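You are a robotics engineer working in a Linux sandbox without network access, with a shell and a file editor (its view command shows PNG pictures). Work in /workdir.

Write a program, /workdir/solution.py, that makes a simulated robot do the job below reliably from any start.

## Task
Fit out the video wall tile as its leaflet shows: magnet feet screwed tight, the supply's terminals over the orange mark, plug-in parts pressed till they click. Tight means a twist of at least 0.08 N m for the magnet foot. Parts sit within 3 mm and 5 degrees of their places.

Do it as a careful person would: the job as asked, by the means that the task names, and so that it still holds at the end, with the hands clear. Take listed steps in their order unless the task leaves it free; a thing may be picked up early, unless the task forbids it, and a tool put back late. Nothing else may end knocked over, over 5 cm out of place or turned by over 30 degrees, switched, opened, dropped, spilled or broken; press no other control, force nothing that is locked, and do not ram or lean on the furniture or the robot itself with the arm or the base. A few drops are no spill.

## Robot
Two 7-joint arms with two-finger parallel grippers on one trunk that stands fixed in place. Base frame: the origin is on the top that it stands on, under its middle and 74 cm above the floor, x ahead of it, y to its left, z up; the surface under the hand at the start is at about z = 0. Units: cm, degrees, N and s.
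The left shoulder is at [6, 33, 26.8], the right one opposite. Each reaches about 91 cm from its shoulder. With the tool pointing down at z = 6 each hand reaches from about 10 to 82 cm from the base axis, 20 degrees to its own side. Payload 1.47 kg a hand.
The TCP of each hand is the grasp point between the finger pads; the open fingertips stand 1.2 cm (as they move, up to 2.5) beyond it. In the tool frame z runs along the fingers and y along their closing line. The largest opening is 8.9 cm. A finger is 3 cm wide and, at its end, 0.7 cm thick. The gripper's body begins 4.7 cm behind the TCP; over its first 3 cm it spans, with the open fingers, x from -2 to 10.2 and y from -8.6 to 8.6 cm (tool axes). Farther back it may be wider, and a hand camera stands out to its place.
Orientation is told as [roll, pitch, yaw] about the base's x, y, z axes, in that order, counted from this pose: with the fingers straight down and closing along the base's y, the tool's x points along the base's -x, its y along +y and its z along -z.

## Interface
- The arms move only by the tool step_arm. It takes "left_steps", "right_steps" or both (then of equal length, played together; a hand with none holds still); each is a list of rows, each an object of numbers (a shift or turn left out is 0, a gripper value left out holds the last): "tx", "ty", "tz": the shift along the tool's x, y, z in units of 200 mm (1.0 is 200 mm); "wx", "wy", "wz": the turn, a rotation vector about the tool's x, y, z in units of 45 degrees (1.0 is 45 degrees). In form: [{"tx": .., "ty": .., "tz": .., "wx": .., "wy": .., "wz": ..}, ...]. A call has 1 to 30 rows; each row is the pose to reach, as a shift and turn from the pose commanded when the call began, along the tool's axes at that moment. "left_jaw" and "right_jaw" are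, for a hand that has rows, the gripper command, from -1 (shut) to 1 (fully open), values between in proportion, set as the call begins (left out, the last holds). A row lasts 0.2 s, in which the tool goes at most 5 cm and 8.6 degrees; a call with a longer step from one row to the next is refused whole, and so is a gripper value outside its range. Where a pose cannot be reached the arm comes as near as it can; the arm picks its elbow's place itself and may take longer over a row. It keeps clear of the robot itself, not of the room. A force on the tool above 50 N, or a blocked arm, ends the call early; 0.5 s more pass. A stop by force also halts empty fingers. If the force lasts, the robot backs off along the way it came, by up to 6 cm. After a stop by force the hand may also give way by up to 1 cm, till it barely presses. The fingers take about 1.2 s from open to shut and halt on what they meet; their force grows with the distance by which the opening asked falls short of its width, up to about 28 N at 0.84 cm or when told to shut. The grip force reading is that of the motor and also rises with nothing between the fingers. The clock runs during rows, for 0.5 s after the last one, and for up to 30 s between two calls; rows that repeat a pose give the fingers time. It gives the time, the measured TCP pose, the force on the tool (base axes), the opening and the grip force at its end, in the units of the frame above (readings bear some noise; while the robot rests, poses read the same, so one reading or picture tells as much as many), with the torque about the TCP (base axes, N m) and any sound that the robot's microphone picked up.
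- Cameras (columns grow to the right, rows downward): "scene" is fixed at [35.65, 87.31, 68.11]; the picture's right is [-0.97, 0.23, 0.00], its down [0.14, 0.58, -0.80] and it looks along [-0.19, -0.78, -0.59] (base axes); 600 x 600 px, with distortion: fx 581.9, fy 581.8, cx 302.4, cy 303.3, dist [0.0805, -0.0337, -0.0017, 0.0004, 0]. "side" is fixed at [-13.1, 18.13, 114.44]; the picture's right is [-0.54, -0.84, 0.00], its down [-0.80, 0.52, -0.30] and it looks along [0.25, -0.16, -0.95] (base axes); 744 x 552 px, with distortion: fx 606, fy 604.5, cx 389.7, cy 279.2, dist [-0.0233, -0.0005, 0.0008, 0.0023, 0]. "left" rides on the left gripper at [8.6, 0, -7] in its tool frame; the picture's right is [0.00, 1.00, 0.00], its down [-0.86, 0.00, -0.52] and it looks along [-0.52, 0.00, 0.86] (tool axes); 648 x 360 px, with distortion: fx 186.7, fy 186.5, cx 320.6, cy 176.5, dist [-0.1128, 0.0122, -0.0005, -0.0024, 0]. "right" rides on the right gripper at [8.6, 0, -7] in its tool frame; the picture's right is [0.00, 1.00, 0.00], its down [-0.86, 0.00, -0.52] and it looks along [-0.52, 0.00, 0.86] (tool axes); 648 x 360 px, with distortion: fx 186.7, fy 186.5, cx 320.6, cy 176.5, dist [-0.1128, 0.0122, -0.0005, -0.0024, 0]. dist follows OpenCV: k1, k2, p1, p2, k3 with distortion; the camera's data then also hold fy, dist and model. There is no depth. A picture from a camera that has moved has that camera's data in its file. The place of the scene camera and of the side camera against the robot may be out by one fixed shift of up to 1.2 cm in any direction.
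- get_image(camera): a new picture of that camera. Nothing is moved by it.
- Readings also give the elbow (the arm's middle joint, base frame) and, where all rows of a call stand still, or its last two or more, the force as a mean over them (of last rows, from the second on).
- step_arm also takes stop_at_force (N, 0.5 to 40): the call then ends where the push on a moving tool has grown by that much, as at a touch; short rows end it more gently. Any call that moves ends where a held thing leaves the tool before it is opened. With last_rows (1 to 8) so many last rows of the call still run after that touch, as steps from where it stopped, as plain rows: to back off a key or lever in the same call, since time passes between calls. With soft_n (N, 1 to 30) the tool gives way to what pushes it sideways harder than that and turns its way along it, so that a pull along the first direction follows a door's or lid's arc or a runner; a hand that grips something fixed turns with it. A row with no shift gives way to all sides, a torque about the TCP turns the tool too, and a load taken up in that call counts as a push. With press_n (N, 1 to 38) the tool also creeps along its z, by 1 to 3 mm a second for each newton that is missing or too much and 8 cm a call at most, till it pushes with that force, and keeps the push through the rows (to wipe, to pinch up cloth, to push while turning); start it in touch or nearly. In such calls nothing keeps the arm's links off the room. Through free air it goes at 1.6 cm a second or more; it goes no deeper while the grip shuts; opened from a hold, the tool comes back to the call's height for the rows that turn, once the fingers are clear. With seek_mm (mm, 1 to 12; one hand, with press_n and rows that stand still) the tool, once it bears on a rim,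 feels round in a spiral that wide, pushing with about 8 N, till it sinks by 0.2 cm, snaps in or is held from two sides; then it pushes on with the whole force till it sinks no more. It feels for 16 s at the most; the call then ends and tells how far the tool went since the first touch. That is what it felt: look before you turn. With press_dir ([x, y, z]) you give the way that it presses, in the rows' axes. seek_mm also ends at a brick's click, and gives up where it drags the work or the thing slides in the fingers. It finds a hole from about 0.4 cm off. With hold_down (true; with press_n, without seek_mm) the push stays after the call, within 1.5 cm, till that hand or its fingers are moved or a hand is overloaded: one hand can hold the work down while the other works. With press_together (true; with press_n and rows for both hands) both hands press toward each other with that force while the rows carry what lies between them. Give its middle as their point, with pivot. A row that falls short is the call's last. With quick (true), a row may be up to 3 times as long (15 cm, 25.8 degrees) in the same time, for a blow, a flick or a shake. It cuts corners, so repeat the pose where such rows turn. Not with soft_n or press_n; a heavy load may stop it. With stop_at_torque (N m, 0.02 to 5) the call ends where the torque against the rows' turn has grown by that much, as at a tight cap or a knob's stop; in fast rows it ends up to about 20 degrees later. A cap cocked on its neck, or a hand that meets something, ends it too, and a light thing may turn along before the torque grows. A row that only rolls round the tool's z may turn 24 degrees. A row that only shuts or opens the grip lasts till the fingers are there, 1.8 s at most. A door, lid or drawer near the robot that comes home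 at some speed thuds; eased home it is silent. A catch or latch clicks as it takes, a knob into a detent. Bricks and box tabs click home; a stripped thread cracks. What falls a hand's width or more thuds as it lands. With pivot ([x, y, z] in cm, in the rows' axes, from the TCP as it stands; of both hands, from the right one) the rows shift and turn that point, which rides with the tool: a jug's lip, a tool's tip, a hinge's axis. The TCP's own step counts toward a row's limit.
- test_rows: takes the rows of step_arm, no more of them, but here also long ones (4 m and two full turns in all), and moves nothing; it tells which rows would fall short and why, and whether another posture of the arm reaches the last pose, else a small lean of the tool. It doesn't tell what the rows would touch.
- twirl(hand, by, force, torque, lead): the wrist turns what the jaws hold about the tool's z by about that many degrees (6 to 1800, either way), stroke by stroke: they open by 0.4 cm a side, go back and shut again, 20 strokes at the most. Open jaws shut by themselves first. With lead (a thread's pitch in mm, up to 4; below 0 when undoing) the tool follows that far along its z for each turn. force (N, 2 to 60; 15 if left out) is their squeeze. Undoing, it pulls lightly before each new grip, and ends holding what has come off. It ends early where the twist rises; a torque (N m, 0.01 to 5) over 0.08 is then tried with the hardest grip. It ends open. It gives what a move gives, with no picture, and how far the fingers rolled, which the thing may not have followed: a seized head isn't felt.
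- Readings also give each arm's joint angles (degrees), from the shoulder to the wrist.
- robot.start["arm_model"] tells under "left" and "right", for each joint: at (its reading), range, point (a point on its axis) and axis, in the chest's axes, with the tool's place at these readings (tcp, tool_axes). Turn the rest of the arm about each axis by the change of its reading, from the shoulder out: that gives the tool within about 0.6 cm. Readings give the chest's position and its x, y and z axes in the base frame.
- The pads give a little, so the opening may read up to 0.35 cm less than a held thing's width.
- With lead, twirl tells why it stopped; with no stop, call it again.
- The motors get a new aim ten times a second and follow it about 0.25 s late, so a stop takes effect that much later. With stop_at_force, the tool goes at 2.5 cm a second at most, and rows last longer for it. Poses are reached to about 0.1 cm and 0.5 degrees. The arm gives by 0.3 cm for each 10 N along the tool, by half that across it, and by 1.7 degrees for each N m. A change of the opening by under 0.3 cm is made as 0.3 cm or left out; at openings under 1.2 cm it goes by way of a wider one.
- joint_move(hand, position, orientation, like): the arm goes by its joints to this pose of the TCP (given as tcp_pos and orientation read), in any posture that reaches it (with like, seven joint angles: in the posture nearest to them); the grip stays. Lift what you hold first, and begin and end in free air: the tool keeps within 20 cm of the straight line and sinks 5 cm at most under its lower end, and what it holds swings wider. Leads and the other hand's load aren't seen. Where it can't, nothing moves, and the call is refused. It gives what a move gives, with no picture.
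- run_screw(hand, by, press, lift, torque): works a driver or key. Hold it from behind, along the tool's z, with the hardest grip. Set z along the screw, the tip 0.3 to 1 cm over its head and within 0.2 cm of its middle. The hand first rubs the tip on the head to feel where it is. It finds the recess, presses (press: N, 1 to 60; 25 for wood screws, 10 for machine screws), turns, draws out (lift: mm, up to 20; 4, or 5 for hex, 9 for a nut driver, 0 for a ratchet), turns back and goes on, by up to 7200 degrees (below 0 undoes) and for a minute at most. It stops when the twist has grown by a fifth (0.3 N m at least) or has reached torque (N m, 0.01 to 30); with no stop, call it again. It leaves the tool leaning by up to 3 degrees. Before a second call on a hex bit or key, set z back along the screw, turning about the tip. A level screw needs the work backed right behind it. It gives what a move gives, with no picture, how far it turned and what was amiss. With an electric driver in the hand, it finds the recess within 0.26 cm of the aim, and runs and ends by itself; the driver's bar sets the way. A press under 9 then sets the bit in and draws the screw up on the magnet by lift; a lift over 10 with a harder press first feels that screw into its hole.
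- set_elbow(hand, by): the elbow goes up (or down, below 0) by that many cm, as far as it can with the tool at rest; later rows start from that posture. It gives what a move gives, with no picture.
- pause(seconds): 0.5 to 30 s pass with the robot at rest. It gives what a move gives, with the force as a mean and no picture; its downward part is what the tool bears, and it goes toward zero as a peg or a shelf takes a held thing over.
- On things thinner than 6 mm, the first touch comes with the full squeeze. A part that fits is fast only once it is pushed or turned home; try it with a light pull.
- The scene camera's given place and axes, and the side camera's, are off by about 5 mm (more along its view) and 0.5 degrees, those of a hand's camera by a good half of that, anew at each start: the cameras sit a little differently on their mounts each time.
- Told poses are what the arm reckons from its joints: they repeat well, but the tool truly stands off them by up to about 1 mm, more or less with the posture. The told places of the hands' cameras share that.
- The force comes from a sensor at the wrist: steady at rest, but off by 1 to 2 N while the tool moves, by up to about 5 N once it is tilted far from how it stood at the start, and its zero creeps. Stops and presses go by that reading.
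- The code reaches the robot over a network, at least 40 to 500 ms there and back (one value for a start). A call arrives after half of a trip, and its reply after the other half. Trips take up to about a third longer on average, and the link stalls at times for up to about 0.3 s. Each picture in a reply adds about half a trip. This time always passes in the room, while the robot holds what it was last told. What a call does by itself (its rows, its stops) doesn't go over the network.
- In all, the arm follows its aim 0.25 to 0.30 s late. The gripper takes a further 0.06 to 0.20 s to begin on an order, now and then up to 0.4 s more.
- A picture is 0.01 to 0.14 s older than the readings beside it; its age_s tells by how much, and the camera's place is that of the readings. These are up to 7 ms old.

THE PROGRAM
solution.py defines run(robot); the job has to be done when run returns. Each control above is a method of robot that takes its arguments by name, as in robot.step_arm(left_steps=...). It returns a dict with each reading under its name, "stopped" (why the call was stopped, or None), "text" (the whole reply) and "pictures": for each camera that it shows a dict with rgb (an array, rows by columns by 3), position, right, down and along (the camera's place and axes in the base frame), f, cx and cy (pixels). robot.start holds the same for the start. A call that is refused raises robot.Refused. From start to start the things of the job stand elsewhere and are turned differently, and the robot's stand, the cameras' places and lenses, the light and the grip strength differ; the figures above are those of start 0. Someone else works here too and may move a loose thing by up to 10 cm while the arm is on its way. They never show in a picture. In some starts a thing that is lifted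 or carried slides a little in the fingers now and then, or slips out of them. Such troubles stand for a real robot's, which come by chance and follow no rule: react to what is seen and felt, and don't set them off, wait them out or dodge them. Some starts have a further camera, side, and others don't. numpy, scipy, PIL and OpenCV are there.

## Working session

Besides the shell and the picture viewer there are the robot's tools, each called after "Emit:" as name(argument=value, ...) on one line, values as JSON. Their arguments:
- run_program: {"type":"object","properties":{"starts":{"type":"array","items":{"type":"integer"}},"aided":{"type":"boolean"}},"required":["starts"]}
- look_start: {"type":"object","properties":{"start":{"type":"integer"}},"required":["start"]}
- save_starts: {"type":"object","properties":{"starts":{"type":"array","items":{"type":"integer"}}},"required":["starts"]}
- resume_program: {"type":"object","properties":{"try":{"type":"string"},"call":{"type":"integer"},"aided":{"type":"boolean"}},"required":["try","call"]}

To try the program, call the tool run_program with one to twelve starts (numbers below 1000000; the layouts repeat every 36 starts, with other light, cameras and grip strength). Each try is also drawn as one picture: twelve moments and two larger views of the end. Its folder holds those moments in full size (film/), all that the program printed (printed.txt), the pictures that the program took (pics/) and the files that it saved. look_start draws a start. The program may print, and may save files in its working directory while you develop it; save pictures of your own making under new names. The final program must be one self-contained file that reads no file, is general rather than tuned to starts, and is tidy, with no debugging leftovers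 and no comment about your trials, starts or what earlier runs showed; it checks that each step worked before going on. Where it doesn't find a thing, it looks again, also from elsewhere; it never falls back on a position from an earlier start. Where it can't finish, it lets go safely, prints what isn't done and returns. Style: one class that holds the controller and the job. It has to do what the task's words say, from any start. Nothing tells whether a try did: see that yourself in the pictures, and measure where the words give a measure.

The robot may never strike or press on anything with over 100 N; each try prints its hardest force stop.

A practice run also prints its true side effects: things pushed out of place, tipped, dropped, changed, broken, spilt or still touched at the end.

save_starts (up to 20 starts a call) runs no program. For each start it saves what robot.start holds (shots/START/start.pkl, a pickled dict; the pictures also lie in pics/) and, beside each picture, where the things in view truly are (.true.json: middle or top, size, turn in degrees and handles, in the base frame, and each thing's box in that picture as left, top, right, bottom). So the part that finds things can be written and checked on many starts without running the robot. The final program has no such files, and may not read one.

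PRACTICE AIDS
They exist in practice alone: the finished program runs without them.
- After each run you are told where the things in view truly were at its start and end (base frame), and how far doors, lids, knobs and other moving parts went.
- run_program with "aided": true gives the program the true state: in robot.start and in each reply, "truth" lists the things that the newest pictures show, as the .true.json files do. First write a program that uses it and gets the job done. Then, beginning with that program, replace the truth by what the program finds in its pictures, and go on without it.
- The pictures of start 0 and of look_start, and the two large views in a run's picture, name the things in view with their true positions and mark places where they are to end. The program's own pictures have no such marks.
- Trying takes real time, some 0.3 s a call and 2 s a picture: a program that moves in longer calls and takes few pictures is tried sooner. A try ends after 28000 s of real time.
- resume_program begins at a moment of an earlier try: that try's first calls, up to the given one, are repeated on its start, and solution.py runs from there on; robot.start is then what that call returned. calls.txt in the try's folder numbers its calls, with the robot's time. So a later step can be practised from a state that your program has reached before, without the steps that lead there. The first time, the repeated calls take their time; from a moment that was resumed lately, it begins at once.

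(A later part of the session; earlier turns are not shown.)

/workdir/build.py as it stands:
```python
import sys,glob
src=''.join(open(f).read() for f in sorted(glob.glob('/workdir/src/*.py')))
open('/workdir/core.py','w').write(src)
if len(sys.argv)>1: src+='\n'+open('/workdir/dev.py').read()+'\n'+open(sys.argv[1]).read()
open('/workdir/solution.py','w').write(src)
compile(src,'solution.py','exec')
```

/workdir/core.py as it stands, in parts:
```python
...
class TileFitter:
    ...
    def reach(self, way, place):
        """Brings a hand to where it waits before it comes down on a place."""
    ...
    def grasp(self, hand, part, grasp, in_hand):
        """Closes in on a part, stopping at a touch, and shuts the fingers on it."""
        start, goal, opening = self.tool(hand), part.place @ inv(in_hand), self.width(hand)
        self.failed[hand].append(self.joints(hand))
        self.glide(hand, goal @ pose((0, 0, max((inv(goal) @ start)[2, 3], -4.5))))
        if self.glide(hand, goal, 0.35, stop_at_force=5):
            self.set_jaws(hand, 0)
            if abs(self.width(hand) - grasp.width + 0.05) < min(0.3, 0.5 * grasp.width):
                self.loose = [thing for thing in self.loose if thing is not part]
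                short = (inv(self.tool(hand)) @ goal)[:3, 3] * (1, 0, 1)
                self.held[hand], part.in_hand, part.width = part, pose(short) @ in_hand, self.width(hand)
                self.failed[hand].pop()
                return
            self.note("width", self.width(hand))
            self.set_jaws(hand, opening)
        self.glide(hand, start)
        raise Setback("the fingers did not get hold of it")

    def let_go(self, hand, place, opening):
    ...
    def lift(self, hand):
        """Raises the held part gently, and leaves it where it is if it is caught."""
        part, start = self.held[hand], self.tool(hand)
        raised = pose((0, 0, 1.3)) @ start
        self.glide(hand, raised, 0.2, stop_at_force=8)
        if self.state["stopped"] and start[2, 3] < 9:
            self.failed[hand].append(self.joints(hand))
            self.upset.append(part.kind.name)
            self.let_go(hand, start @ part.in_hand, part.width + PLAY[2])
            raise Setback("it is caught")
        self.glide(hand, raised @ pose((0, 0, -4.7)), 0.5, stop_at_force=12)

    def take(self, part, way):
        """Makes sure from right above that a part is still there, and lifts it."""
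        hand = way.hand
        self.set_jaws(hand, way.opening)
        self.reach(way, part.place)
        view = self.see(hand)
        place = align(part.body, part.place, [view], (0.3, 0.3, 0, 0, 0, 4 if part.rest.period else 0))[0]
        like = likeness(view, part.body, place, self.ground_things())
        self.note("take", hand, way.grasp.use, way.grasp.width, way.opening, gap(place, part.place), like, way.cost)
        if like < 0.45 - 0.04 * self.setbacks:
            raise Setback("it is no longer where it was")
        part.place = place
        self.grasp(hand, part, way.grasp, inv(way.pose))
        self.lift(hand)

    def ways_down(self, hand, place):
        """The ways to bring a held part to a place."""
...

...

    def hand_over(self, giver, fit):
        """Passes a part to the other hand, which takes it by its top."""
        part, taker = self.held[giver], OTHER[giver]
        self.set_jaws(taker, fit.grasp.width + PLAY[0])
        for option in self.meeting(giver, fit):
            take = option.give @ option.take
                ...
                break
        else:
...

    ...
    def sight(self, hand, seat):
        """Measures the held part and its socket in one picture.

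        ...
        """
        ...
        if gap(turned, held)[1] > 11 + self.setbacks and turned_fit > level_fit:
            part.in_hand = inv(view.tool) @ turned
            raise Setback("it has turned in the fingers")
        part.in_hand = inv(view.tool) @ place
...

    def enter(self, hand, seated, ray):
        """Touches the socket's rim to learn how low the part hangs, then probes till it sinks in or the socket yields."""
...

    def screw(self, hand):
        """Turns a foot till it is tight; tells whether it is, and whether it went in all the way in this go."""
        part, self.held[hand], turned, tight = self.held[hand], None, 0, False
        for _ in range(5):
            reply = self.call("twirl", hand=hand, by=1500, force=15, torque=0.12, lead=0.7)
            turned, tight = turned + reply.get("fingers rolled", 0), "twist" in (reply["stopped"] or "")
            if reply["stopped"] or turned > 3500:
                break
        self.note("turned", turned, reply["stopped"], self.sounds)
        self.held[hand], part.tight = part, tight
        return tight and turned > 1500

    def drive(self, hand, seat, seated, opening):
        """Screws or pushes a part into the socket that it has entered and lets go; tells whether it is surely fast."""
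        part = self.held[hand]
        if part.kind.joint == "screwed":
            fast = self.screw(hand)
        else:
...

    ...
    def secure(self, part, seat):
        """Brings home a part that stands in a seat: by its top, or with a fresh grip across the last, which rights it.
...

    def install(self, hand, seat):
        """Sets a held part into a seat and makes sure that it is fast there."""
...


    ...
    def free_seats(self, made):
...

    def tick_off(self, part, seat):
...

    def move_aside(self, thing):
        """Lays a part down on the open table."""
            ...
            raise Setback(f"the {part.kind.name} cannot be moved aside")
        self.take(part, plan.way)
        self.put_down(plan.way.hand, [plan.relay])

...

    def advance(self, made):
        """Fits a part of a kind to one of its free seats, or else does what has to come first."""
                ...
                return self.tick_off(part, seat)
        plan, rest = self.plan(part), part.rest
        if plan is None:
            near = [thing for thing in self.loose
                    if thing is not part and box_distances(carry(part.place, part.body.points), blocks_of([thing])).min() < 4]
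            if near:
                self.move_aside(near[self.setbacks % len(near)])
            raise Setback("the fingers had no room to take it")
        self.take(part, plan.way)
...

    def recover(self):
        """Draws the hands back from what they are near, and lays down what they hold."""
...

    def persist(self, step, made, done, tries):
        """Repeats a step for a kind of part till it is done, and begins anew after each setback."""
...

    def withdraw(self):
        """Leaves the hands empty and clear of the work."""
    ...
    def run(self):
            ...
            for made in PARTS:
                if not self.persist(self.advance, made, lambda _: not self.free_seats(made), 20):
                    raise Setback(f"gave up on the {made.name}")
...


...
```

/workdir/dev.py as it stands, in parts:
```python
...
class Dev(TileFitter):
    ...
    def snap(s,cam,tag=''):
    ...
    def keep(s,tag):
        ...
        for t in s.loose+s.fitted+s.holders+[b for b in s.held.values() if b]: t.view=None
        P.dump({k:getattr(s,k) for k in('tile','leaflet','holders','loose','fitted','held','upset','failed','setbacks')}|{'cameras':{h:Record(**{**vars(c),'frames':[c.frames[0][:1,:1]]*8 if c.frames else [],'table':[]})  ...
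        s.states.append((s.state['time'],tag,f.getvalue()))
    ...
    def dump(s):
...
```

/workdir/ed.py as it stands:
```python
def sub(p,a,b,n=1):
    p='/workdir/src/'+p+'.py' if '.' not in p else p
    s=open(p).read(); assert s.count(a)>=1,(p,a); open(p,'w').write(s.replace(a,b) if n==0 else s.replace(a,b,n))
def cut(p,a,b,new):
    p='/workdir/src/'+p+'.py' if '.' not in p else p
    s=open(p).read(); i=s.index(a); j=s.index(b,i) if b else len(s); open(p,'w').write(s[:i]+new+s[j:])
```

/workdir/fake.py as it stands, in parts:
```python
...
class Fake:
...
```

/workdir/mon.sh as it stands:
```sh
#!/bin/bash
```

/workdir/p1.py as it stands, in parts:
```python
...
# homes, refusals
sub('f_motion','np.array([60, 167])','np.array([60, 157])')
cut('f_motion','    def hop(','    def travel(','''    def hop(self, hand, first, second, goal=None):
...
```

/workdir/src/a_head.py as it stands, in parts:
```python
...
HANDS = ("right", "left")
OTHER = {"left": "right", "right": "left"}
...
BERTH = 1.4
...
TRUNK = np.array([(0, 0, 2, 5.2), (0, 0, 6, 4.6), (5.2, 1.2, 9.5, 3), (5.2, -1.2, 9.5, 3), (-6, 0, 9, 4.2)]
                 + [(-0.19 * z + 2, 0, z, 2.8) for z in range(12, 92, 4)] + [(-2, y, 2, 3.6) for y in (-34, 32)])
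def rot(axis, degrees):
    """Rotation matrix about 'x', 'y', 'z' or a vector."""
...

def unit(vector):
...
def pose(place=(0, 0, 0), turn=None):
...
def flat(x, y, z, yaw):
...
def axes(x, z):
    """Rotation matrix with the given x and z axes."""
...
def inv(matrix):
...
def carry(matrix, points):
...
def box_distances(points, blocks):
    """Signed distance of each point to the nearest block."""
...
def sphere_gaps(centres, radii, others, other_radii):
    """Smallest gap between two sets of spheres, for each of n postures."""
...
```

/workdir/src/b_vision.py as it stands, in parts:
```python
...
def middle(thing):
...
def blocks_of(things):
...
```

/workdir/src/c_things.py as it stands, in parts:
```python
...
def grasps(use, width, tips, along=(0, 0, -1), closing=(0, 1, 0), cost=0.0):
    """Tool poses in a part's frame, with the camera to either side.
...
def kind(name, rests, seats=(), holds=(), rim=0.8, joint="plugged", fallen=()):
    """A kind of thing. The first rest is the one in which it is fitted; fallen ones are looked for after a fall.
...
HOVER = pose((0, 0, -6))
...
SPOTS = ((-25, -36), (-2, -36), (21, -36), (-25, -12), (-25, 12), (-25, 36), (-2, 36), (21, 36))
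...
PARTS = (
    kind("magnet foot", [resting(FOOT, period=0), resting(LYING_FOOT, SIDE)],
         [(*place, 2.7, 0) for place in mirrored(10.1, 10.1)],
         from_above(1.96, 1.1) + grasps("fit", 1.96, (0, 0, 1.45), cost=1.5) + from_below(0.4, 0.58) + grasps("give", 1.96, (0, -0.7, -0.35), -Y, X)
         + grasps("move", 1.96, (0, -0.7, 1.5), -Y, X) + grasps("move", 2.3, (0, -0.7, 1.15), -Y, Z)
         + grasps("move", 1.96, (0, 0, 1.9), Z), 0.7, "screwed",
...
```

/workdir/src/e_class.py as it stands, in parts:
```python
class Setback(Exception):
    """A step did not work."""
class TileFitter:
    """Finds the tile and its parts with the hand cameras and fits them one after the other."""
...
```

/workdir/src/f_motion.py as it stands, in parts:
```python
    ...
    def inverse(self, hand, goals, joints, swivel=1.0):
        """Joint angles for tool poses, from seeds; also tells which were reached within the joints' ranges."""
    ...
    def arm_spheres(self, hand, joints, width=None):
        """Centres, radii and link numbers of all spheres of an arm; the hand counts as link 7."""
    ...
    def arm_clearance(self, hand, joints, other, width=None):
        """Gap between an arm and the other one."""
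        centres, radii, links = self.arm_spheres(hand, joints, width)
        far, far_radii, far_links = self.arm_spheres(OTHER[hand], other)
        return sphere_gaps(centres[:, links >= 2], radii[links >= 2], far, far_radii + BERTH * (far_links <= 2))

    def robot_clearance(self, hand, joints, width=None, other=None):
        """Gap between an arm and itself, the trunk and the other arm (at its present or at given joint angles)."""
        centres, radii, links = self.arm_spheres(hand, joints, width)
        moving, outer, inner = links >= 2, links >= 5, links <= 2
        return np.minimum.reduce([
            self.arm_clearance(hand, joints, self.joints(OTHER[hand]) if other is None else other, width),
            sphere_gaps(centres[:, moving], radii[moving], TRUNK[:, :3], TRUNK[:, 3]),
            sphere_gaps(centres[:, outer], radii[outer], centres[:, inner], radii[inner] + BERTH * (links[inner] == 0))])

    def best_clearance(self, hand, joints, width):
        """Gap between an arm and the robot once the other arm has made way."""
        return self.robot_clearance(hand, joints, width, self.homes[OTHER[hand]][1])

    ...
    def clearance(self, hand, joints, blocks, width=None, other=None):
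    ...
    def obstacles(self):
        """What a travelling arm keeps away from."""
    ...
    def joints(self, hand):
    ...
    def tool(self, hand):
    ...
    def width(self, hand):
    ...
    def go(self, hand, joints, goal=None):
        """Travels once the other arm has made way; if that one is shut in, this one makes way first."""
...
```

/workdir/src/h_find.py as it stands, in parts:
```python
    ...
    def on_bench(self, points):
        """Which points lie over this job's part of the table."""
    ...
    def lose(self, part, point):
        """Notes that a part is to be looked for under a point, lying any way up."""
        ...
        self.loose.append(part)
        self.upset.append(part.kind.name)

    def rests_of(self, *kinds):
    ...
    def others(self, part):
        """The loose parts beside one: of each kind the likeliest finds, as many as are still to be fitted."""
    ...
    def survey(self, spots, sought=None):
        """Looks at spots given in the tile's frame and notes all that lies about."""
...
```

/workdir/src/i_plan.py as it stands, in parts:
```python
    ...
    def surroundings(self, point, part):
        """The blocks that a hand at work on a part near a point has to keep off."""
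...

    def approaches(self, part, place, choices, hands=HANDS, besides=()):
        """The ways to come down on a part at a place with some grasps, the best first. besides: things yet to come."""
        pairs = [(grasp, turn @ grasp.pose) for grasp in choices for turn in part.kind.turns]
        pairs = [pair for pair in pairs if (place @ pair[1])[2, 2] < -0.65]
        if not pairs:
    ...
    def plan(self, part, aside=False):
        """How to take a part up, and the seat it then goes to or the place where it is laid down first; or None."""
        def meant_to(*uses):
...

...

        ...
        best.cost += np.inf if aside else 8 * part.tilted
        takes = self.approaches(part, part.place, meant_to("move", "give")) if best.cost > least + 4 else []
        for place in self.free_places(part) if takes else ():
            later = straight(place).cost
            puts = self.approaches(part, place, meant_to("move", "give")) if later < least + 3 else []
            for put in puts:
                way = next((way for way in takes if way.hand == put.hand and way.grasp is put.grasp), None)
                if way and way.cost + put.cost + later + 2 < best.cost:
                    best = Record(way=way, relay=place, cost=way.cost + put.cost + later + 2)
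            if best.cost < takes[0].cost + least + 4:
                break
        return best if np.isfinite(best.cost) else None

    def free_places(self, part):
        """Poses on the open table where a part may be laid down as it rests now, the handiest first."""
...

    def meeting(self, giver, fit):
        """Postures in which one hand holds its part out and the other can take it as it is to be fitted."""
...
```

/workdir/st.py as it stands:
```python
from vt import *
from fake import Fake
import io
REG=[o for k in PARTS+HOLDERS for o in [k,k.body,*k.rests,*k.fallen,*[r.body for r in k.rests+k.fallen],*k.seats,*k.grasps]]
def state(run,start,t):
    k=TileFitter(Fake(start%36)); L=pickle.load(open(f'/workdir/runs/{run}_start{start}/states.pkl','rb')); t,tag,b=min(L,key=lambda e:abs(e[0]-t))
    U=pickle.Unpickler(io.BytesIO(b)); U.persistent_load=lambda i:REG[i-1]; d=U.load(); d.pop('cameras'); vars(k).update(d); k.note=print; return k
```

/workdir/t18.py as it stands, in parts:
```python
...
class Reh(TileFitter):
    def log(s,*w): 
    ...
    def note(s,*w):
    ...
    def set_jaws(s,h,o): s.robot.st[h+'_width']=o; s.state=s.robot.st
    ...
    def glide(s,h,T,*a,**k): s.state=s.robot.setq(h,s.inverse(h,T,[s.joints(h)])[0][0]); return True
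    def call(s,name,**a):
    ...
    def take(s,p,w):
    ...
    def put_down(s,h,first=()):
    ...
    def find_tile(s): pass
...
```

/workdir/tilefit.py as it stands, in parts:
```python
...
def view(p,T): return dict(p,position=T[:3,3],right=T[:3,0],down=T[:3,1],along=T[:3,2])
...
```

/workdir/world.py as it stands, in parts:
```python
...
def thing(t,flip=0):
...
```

```bash
cd /workdir && cat > p2.py <<'E'
from ed import *
F,I,J,KF,L='f_motion','i_plan','j_hand','k_fit','l_job'
cut(F,'    def robot_clearance(','    def best_clearance(','''    def robot_clearance(self, hand, joints, width=None, other=None):
        """Gap between an arm and itself and the other arm (at its present or at given joint angles)."""
        centres, radii, links = self.arm_spheres(hand, joints, width)
        outer, inner = links >= 5, links <= 2
        return np.minimum(
            self.arm_clearance(hand, joints, self.joints(OTHER[hand]) if other is None else other, width),
            sphere_gaps(centres[:, outer], radii[outer], centres[:, inner], radii[inner] + BERTH * (links[inner] == 0)))

''')
sub(F,'''        centres, radii, links = self.arm_spheres(hand, joints, width)
        moving = links >= 3
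        return (box_distances(centres[:, moving], blocks) - (radii + (links < 7))[moving]).min(axis=1)''','''        """Gap between an arm and some blocks and the trunk."""
        centres, radii, links = self.arm_spheres(hand, joints, width)
        moving = links >= 3
        return np.minimum((box_distances(centres[:, moving], blocks) - (radii + (links < 7))[moving]).min(axis=1),
                          sphere_gaps(centres[:, links >= 2], radii[links >= 2], TRUNK[:, :3], TRUNK[:, 3]))''')
sub(F,'"""Gap between an arm and the robot once the other arm has made way."""','"""Gap between an arm and itself and the other arm once that has made way."""')
sub(I,'''        takes = self.approaches(part, part.place, meant_to("move", "give")) if best.cost > least + 4 else []
        for place in self.free_places(part) if takes else ():
''','''        takes = self.approaches(part, part.place, meant_to("move", "give")) if best.cost > least + 4 else []
        # A foot topples when it is stood on the table, so it goes to its socket however it is held.
        topples = part.kind.joint == "screwed" and part.rest is not part.kind.rests[1] and part.rest.pose[2, 2] > 0
        for way in list({(way.hand, id(way.grasp)): way for way in takes[::-1]}.values())[::-1][:8] if topples else ():
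            for seat in self.free_seats(part.kind):
                for fit in self.approaches(part, self.tile @ seat, [way.grasp], [way.hand])[:1]:
                    if way.cost + fit.cost + 2 < best.cost:
                        best = Record(way=way, seat=seat, fit=fit, relay=None, cost=way.cost + fit.cost + 2)
        for place in self.free_places(part) if takes and not (topples and np.isfinite(best.cost)) else ():
''')
sub(I,'''    def meeting(self''','''    def shoves(self, part):
        """Ways to push a part with the shut fingertips to where it has more room: each with the push's shift."""
        centre, outline = middle(part), carry(part.place, part.body.points)
        blocks, floor = self.surroundings(centre, part), max(outline[:, 2].min(), 0)
        posts = np.array([arm.points[0] for arm in self.arms.values()] + [np.zeros(3)])[:, :2]

        def room(shift):
            moved = outline + shift + (0, 0, 0.25)
            return min(box_distances(moved, blocks).min(), np.linalg.norm(moved[:, None, :2] - posts, axis=-1).min() - 7.5)

        ways = []
        for yaw in range(0, 360, 30):
            place, ahead = flat(*centre[:2], floor, yaw), rot("z", yaw)[:, 0]
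            gaps = np.array([room(ahead * length) for length in range(9)])
            gaps[np.minimum.accumulate(gaps) < min(gaps[0], 0) - 0.25] = -9
            length = 2 + (np.minimum(gaps, 4) + 0.02 * np.arange(9))[2:].argmax()
            if gaps[length] > -9 and (floor > 2 or self.on_bench(np.array([centre + (length + 4) * ahead]))[0]):
                rear = carry(inv(place), outline)[:, 0].min() - 0.4
                tips = [grasp for half, closing in ((0.8, X), (1.55, Y)) for lean in (0, -25, 25) for side in (0, -0.6, 0.6)
                        for grasp in grasps("push", 0, (rear - half, side, 0.3 + abs(lean) / (40 if half < 1 else 90)),
                                            rot("x", lean) @ -Z, rot("x", lean) @ closing, abs(side))]
                ends = self.approaches(part, pose(length * ahead) @ place, tips, turns=[np.eye(4)])
                ways += [Record(way=way, place=place, shift=length * ahead, cost=way.cost + end.cost - 3 * min(gaps[length], 4))
                         for way in self.approaches(part, place, tips, turns=[np.eye(4)]) for end in ends
                         if end.grasp is way.grasp and end.hand == way.hand]
        return sorted(ways, key=lambda way: way.cost)

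    def meeting(self''')
sub(I,'hands=HANDS, besides=()):','hands=HANDS, besides=(), turns=None):')
sub(I,'for turn in part.kind.turns]\n        pairs = [pair','for turn in turns or part.kind.turns]\n        pairs = [pair')
# ---- handling
sub(J,'''                self.held[hand], part.in_hand, part.width = part, pose(short) @ in_hand, self.width(hand)
''','''                self.held[hand], part.in_hand, part.width = part, pose(short) @ in_hand, self.width(hand)
                part.centred = grasp.use == "fit"
''')
sub(J,'''        self.glide(hand, start)
        raise Setback("the fingers did''','''        self.glide(hand, start)
        self.upset.append(part.kind.name)
        raise Setback("the fingers did''')
sub(J,'''        part, start = self.held[hand], self.tool(hand)
        raised = pose((0, 0, 1.3)) @ start
        self.glide(hand, raised, 0.2, stop_at_force=8)''','''        part, start = self.held[hand], self.tool(hand)
        corners = carry(inv(self.leaflet) @ start @ part.in_hand, part.body.points)
        behind = corners[(corners[:, 0] > -0.5) & (corners[:, 0] > corners[:, 2] / 2 - 0.8), 1]
        if len(behind) and np.abs(behind).min() < 22.5:
            start = pose(self.leaflet[:3, 1] * np.sign(behind[0]) * (23 - np.abs(behind).min()) + (0, 0, 0.15)) @ start
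            self.glide(hand, start, 0.2, stop_at_force=5)
        raised = pose((0, 0, 1.3)) @ start
        self.glide(hand, raised, 0.2, stop_at_force=8)''')
sub(J,'"""Raises the held part gently, and leaves it where it is if it is caught."""','"""Raises the held part gently, once it is out from under the leaflet; leaves it where it is if it is caught."""')
sub(J,'''            raise Setback("it is no longer where it was")''','''            self.upset.append(part.kind.name)
            raise Setback("it is no longer where it was")''')
sub(J,'''    def hand_over(self''','''    def shove(self, part):
        """Pushes a part that cannot be taken to where it has more room."""
        options = self.shoves(part)
        if not options:
            raise Setback("the fingers have no room to take it or to push it")
        way, start = options[0].way, options[0].place @ options[0].way.pose
        self.note("shove", way.hand, options[0].shift, options[0].cost)
        self.set_jaws(way.hand, 0)
        self.reach(way, options[0].place)
        self.failed[way.hand].append(way.joints)
        self.upset.append(part.kind.name)
        self.glide(way.hand, start @ pose((0, 0, -4)))
        if self.glide(way.hand, start, 0.3, stop_at_force=4):
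            self.glide(way.hand, pose(options[0].shift) @ start, 0.4, stop_at_force=5)
            shift = (self.tool(way.hand) - start)[:3, 3]
            part.place = pose(shift * (1, 1, 0)) @ part.place
            self.glide(way.hand, pose(-0.4 * unit(options[0].shift)) @ self.tool(way.hand))
        self.glide(way.hand, self.tool(way.hand) @ HOVER, 1.5)

    def hand_over(self''')
# ---- fitting
cut(KF,'    def screw(self','    def drive(self','''    def screw(self, hand):
        """Turns a foot till it is tight; tells whether it is, and whether it went in all the way in this go."""
        part, self.held[hand], start, turned = self.held[hand], None, self.tool(hand), 0
        while True:
            reply = self.call("twirl", hand=hand, by=750, force=15, torque=0.12, lead=0.7)
            turned += reply.get("fingers rolled", 0)
            if reply["stopped"] or not reply.get("fingers rolled") or turned > 3500:
                break
            self.glide(hand, pose(start[:3, 3] - (0, 0, 0.07 * min(turned / 360, 6)), self.tool(hand)[:3, :3]), 0.2)
        self.note("turned", turned, reply["stopped"], self.sounds)
        self.held[hand], part.tight = part, "twist" in (reply["stopped"] or "")
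        return part.tight and turned > 1500

''')
sub(KF,'fast = self.screw(hand)','fast = part.centred and self.screw(hand)')
sub(KF,'''            part.in_hand = inv(view.tool) @ turned
''','''            part.in_hand, part.centred = inv(view.tool) @ turned, False
''')
cut(KF,'    def install(self',None,'''    def insert(self, hand, seat):
        """Brings a held part into the mouth of its socket; gives the tool's pose for it when seated, and room to let go."""
        screwed, sense = self.held[hand].kind.joint == "screwed", np.sign(self.arms[hand].axes[6, 2])
        way = min(self.ways_down(hand, self.tile @ seat), default=None,
                  key=lambda way: way.cost + screwed * max(sense * way.joints[6], 0) / 80)
        if way is None:
            raise Setback("it cannot be fitted as it is held")
        self.reach(way, self.tile @ seat)
        self.failed[hand].append(way.joints)
        self.glide(hand, pose((0, 0, 3.5)) @ self.tile @ seat @ way.pose)
        self.sounds = ""
        seated = self.enter(hand, *self.sight(hand, seat))
        self.failed[hand].pop()
        return seated, way.opening

    def install(self, hand, seat):
        """Sets a held part into a seat and makes sure that it is fast there. A foot is tried from several sides."""
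        part = self.held[hand]
        for again in (part.kind.joint == "screwed",) * 3 + (False,):
            try:
                seated, opening = self.insert(hand, seat)
                break
            except Setback as setback:
                if not (again and self.held[hand]):
                    raise
                self.log(f"{part.kind.name}: {setback}")
                self.back_off(hand)
        if not self.drive(hand, seat, seated, opening):
            self.secure(part, seat)
        self.tick_off(part, seat)
''')
# ---- job
sub(L,'''        self.loose = [thing for thing in self.loose if thing is not part]
        part.seat, self.setbacks = seat, 0
        self.fitted.append(part)
''','''        part.seat, self.setbacks, self.failed = seat, 0, {hand: [] for hand in HANDS}
        self.fitted.append(part)
        self.loose = [thing for thing in self.loose if thing is not part and self.free_seats(thing.kind)]
''')
cut(L,'        plan, rest = self.plan(part), part.rest','        self.take(part, plan.way)\n        if plan.relay','''        plan, rest = self.plan(part), part.rest
        if plan is None or self.setbacks % 6 == 4 and plan.way.cost > 6:
            return self.make_room(part)
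''')
sub(L,'''    def advance(self''','''    def make_room(self, part):
        """Moves a neighbour away from a part that cannot be taken, or else pushes the part itself into the open."""
        near = [thing for thing in self.others(part) if thing.kind.joint != "screwed"
                and box_distances(carry(part.place, part.body.points), blocks_of([thing])).min() < 3]
        if near and self.setbacks % 3 < 2:
            self.move_aside(near[self.setbacks % len(near)])
        else:
            self.shove(part)
        raise Setback("room had to be made to take it")

    def advance(self''')
cut(L,'    def recover(self','    def persist(','''    def back_off(self, hand):
        """Draws a hand back from what it is near."""
        back = self.tool(hand) @ pose((0, 0, -5))
        now, then = self.clearance(hand, np.vstack([self.joints(hand), self.inverse(hand, back, [self.joints(hand)])[0]]),
                                   self.obstacles())
        if self.held[hand] and back[2, 2] < -0.65 and now < 1.5:
            self.lift(hand)
        elif now < min(1.5, then):
            self.glide(hand, back, 0.5, stop_at_force=12)

    def recover(self):
        """Frees the hands, and lays down what they hold."""
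        for hand in sorted(HANDS, key=lambda hand: bool(self.held[hand])):
            self.back_off(hand)
        for hand in HANDS:
            if self.held[hand]:
                self.put_down(hand)

''')
sub(L,'not self.free_seats(made), 20)','not self.free_seats(made), 30)')
sub('dev.py',"'upset','failed'","'upset','phantoms','failed'")
E
python3 p2.py && cat t18.py; python3 -c "
from st import *
k=TileFitter(Fake(0)); print([k.arms[h].axes[[0,6]] for h in HANDS])"
```

```text
"""kinematic rehearsal of the whole job on true layouts"""
from vt import *
from world import *
import world as W
from multiprocessing import Pool
class Reh(TileFitter):
    def log(s,*w): 
        if 'fitted' not in str(w[-1]): s.out.append(' '.join(map(str,w)))
    def note(s,*w):
        if w[0]=='tight': s.out.append(f'tight {w[1]:.1f} {w[2]:.1f}')
        if w[0]=='no travel' and 0: s.out.append(f'NT {w[1][0]} {s.joints(w[1]).round().astype(int)}>{w[3].round().astype(int)}')
    def see(s,h): return s.viewpoint(h,s.joints(h),s.joints(OTHER[h]))
    def set_jaws(s,h,o): s.robot.st[h+'_width']=o; s.state=s.robot.st
    def can_glide(s,*a): return True
    def glide(s,h,T,*a,**k): s.state=s.robot.setq(h,s.inverse(h,T,[s.joints(h)])[0][0]); return True
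    def call(s,name,**a):
        if s.held[a['hand']]: s.zs.append(a['position'][2])
        s.state=getattr(s.robot,name)(**a); return s.state
    def survey(s,spots,sought=None):
        if sought: raise Setback('lost')
        n=sum(bool(s.look_at(carry(s.tile,(*p,0)),30)) for p in spots)
        if n<len(spots): s.out.append(f'survey {n}')
    def examine(s,t):
        a=s.look_at(middle(t),19) or s.look_at(middle(t),28)
        if not a: t.like-=.3; raise Setback('no view')
        b=s.look_at(middle(t),17,[a.hand],[a]) or s.look_at(middle(t),20,unlike=[a])
        if not b or np.degrees(np.arccos(unit(a.camera[:3,3]-middle(t))@unit(b.camera[:3,3]-middle(t))))<15: s.out.append(f'poor views {t.kind.name}')
        t.like=.75-.02*s.setbacks; return t
    def take(s,p,w):
        s.set_jaws(w.hand,p.kind and w.opening); s.reach(w,p.place); s.set_jaws(w.hand,w.grasp.width); s.n+=1
        if w.cost>6: s.out.append(f'{p.kind.name} take {w.cost:.1f}')
        s.held[w.hand]=p; p.in_hand=inv(w.pose); p.width=w.grasp.width; s.loose=[x for x in s.loose if x is not p]
    def let_go(s,h,P,o): p=s.held[h]; p.place=P; p.like=2; s.loose.append(p); s.held[h]=None; s.set_jaws(h,o); s.glide(h,s.tool(h)@HOVER)
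    def put_down(s,h,first=()):
        p=s.held[h]; super().put_down(h,first); p.place=pose((0,0,.5))@p.place; p.tilted=False
    def hand_over(s,g,fit):
        p,t=s.held[g],OTHER[g]; s.set_jaws(t,fit.grasp.width+1.5)
        for o in s.meeting(g,fit):
            if s.go(g,o.giving,o.give) and s.travel(t,o.taking,o.give@o.take@STAND_OFF[0]): break
        else: raise Setback('no meet')
        s.glide(t,o.give@o.take); s.set_jaws(t,fit.grasp.width); s.held[t]=Record(**{**vars(p),'rest':p.kind.rests[0],'body':p.kind.body,'in_hand':inv(o.take)@p.in_hand,'width':fit.grasp.width}); s.held[g]=None; s.glide(g,s.tool(g)@pose((0,0,-9)))
    def install(s,h,seat):
        p,w=s.held[h],s.ways_down(h,s.tile@seat)
        if not w: raise Setback('cannot be fitted as held')
        if w[0].cost>4.5: s.out.append(f'{p.kind.name} fit {w[0].cost:.1f}')
        s.reach(w[0],s.tile@seat); s.held[h]=None; p.place=s.tile@seat; s.tick_off(p,seat)
    def find_tile(s): pass
def one(a):
    n,flip=a; k=world(n,flip); k.__class__=Reh; k.out=[]; k.zs=[]; k.n=0; t0=time.time(); N=len(k.loose)
    for kd in PARTS: 
        m=sum(p.kind is kd for p in k.loose)
        if m<len(kd.seats): k.fitted+=[Record(body=kd.body,place=k.tile@st,seat=st) for st in kd.seats[m:]]
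    k.run()
    from collections import Counter
    return f"{n}/{flip} {time.time()-t0:.0f}s picks {k.n}/{N} hops {k.robot.n} z {np.percentile(k.zs,[50,90,100]).round().astype(int)} "+'; '.join(f'{a}'+(f' x{c}' if c>1 else '') for a,c in Counter(k.out).items() if a!='the tile is fitted out')
if __name__=='__main__':
    with Pool(2) as P:
        for r in P.imap(one,eval(sys.argv[1])): print(r,flush=True)
[array([[ 0.,  0.,  1.],
       [ 0., -0.,  1.]]), array([[ 0.,  0., -1.],
       [-0., -0., -1.]])]
```

```bash
cd /workdir && export OMP_NUM_THREADS=1 OPENBLAS_NUM_THREADS=1 && python3 - <<'E'
from ed import *
sub('l_job','''        if near and self.setbacks % 3 < 2:
''','''        if self.setbacks < len(self.free_seats(part.kind)) - 1:
            part.like = 0.52
        elif near and self.setbacks % 3 < 2:
''')
sub('l_job','"""Moves a neighbour away from a part that cannot be taken, or else pushes the part itself into the open."""','"""Leaves a part that cannot be taken till last, moves a neighbour away, or else pushes it into the open."""')
sub('l_job','room had to be made to take it','the fingers had no room to take it')
sub('t18.py',"    def find_tile(s): pass","""    def find_tile(s): pass
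    def shove(s,p):
        o=s.shoves(p); s.out.append(f'SHOVE {p.kind.name} {o and o[0].shift.round()}')
        if not o: raise Setback('no shove')
        s.reach(o[0].way,o[0].place); p.place=pose(o[0].shift)@p.place
    def lift(s,h): s.glide(h,s.tool(h)@HOVER)""")
E
time timeout 570 python3 t18.py "[(s,0) for s in (4,12,21,7,9,27,0,1,2,3,5,6)]" 2>&1 | cut -c1-330
```

```text
4/0 66s picks 16/15 hops 219 z [13 16 24] 
12/0 38s picks 18/15 hops 216 z [12 15 18] magnet foot: the fingers had no room to take it; poor views power inlet
21/0 83s picks 19/15 hops 213 z [13 15 19] 
7/0 35s picks 16/15 hops 194 z [12 15 16] 
9/0 61s picks 17/15 hops 216 z [13 19 31] power supply fit 4.9
27/0 97s picks 17/15 hops 222 z [12 15 17] magnet foot take 6.7; locating pin take 7.3
0/0 59s picks 18/15 hops 220 z [12 15 20] survey 7
1/0 58s picks 16/15 hops 226 z [12 16 20] survey 7; tight 5.2 99.0
2/0 41s picks 17/15 hops 220 z [12 16 24] 
3/0 58s picks 18/15 hops 235 z [12 19 30] 
5/0 46s picks 17/15 hops 205 z [12 16 20] 
6/0 33s picks 17/15 hops 208 z [13 16 21] 
real	5m55.090s
user	9m51.791s
sys	0m30.363s
```

```bash
cd /workdir && cat > job3.py <<'E'
class Stress(Dev):
    """drops parts on their way, as a slip would"""
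    KINDS=range(0,1); DROPS=2; LIMIT=12
    def __init__(s,robot):
        super().__init__(robot); s.R=np.random.default_rng(int(abs(s.state['left_tcp_pos'][0]*1000+s.cameras['left'].optics['focal'][0]*100))); s.due=s.DROPS; s.armed=False; s.sunk=0
    def drop(s,h):
        part=s.held[h]; s.due-=1; s.armed=False
        if part.kind.joint=='screwed' and s.R.random()<.4 and s.tool(h)[2,2]<-.9:
            T=s.tool(h)@pose(turn=rot('x',s.R.choice([-40,40])))
            q,ok=s.inverse(h,T,[s.joints(h)])
            if ok[0] and s.clearance(h,q,s.obstacles())[0]>1: s.glide(h,T)
        P=s.tool(h)@part.in_hand; c=carry(P,part.body.middle); s.held[h]=None
        s.set_jaws(h,part.width+1); s.call('pause',seconds=1.5); s.snap(h,'drop')
        T=[t for t in s.pics[-1]['truth'] or [] if t['name']==part.kind.name and not any(np.linalg.norm(middle(f)-t['centre'])<.9 for f in s.fitted+[x for x in s.others(part) if x.like>.56])]
        t=min(T,key=lambda t:np.linalg.norm((t['centre']-c)[:2]),default=None)
        s.note('DROP',part.kind.name,c.round(1),'tilt',round(np.degrees(np.arccos(P[2,2].clip(-1,1)))),'->',t and (t['centre'],t['tilt']).__str__(),'TILE' if t and np.abs(carry(inv(s.tile),t['centre'])[:2]).max()<12.6 else '')
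        s.lose(part,s.tool(h)[:3,3])
        if t and t['centre'][2]<.3: s.loose.remove(part); s.skip(part.kind,'SUNK')
        raise Setback('dropped')
    def skip(s,made,why):
        s.log(why,made.name); s.fitted.append(Record(kind=made,body=made.body,place=pose((0,0,-300)),seat=s.free_seats(made)[0])); s.due=s.DROPS; s.setbacks=0
    def hop(s,h,*a,**k):
        r=super().hop(h,*a,**k)
        if s.held[h] and not s.held[OTHER[h]] and s.due>0 and s.tool(h)[0,3]>8 and s.R.random()<.35: s.drop(h)
        return r
    def sight(s,h,seat):
        if s.due>0: s.drop(h)
        return super().sight(h,seat)
    def tick_off(s,p,seat): s.due=s.DROPS if p.kind.joint=='screwed' else 1; return super().tick_off(p,seat)
    def screw(s,h):
        part,s.held[h]=s.held[h],None; r=s.call('twirl',hand=h,by=400,force=15,torque=.12,lead=.7); s.held[h]=part; part.tight=True
        s.note('turned',r.get('fingers rolled'),r['stopped']); return not r['stopped']
    def run(s):
        s.find_tile(); s.survey(SPOTS)
        for i in s.KINDS:
            made=PARTS[i]; s.due=s.DROPS
            while s.free_seats(made):
                if not s.persist(s.advance,made,lambda _:not s.free_seats(made),s.LIMIT):
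                    s.skip(made,'GAVEUP')
                    if i==1: s.skip(PARTS[2],'SKIPPED')
        s.withdraw()
def run(robot):
    s=Stress(robot)
    try: s.run()
    except Exception:
        import traceback; s.log(traceback.format_exc()); print('EXC')
    finally:
        s.dump()
E
python3 build.py job3.py; cat mon.sh; (timeout 1500 sh -c 'while true; do sleep 120; top -bn1 | head -12 | tail -7 | awk "{print \$9,\$10,\$12}" | tr "\n" ";"; echo; done' > mon.txt 2>&1 &)
```

```text
#!/bin/bash
```

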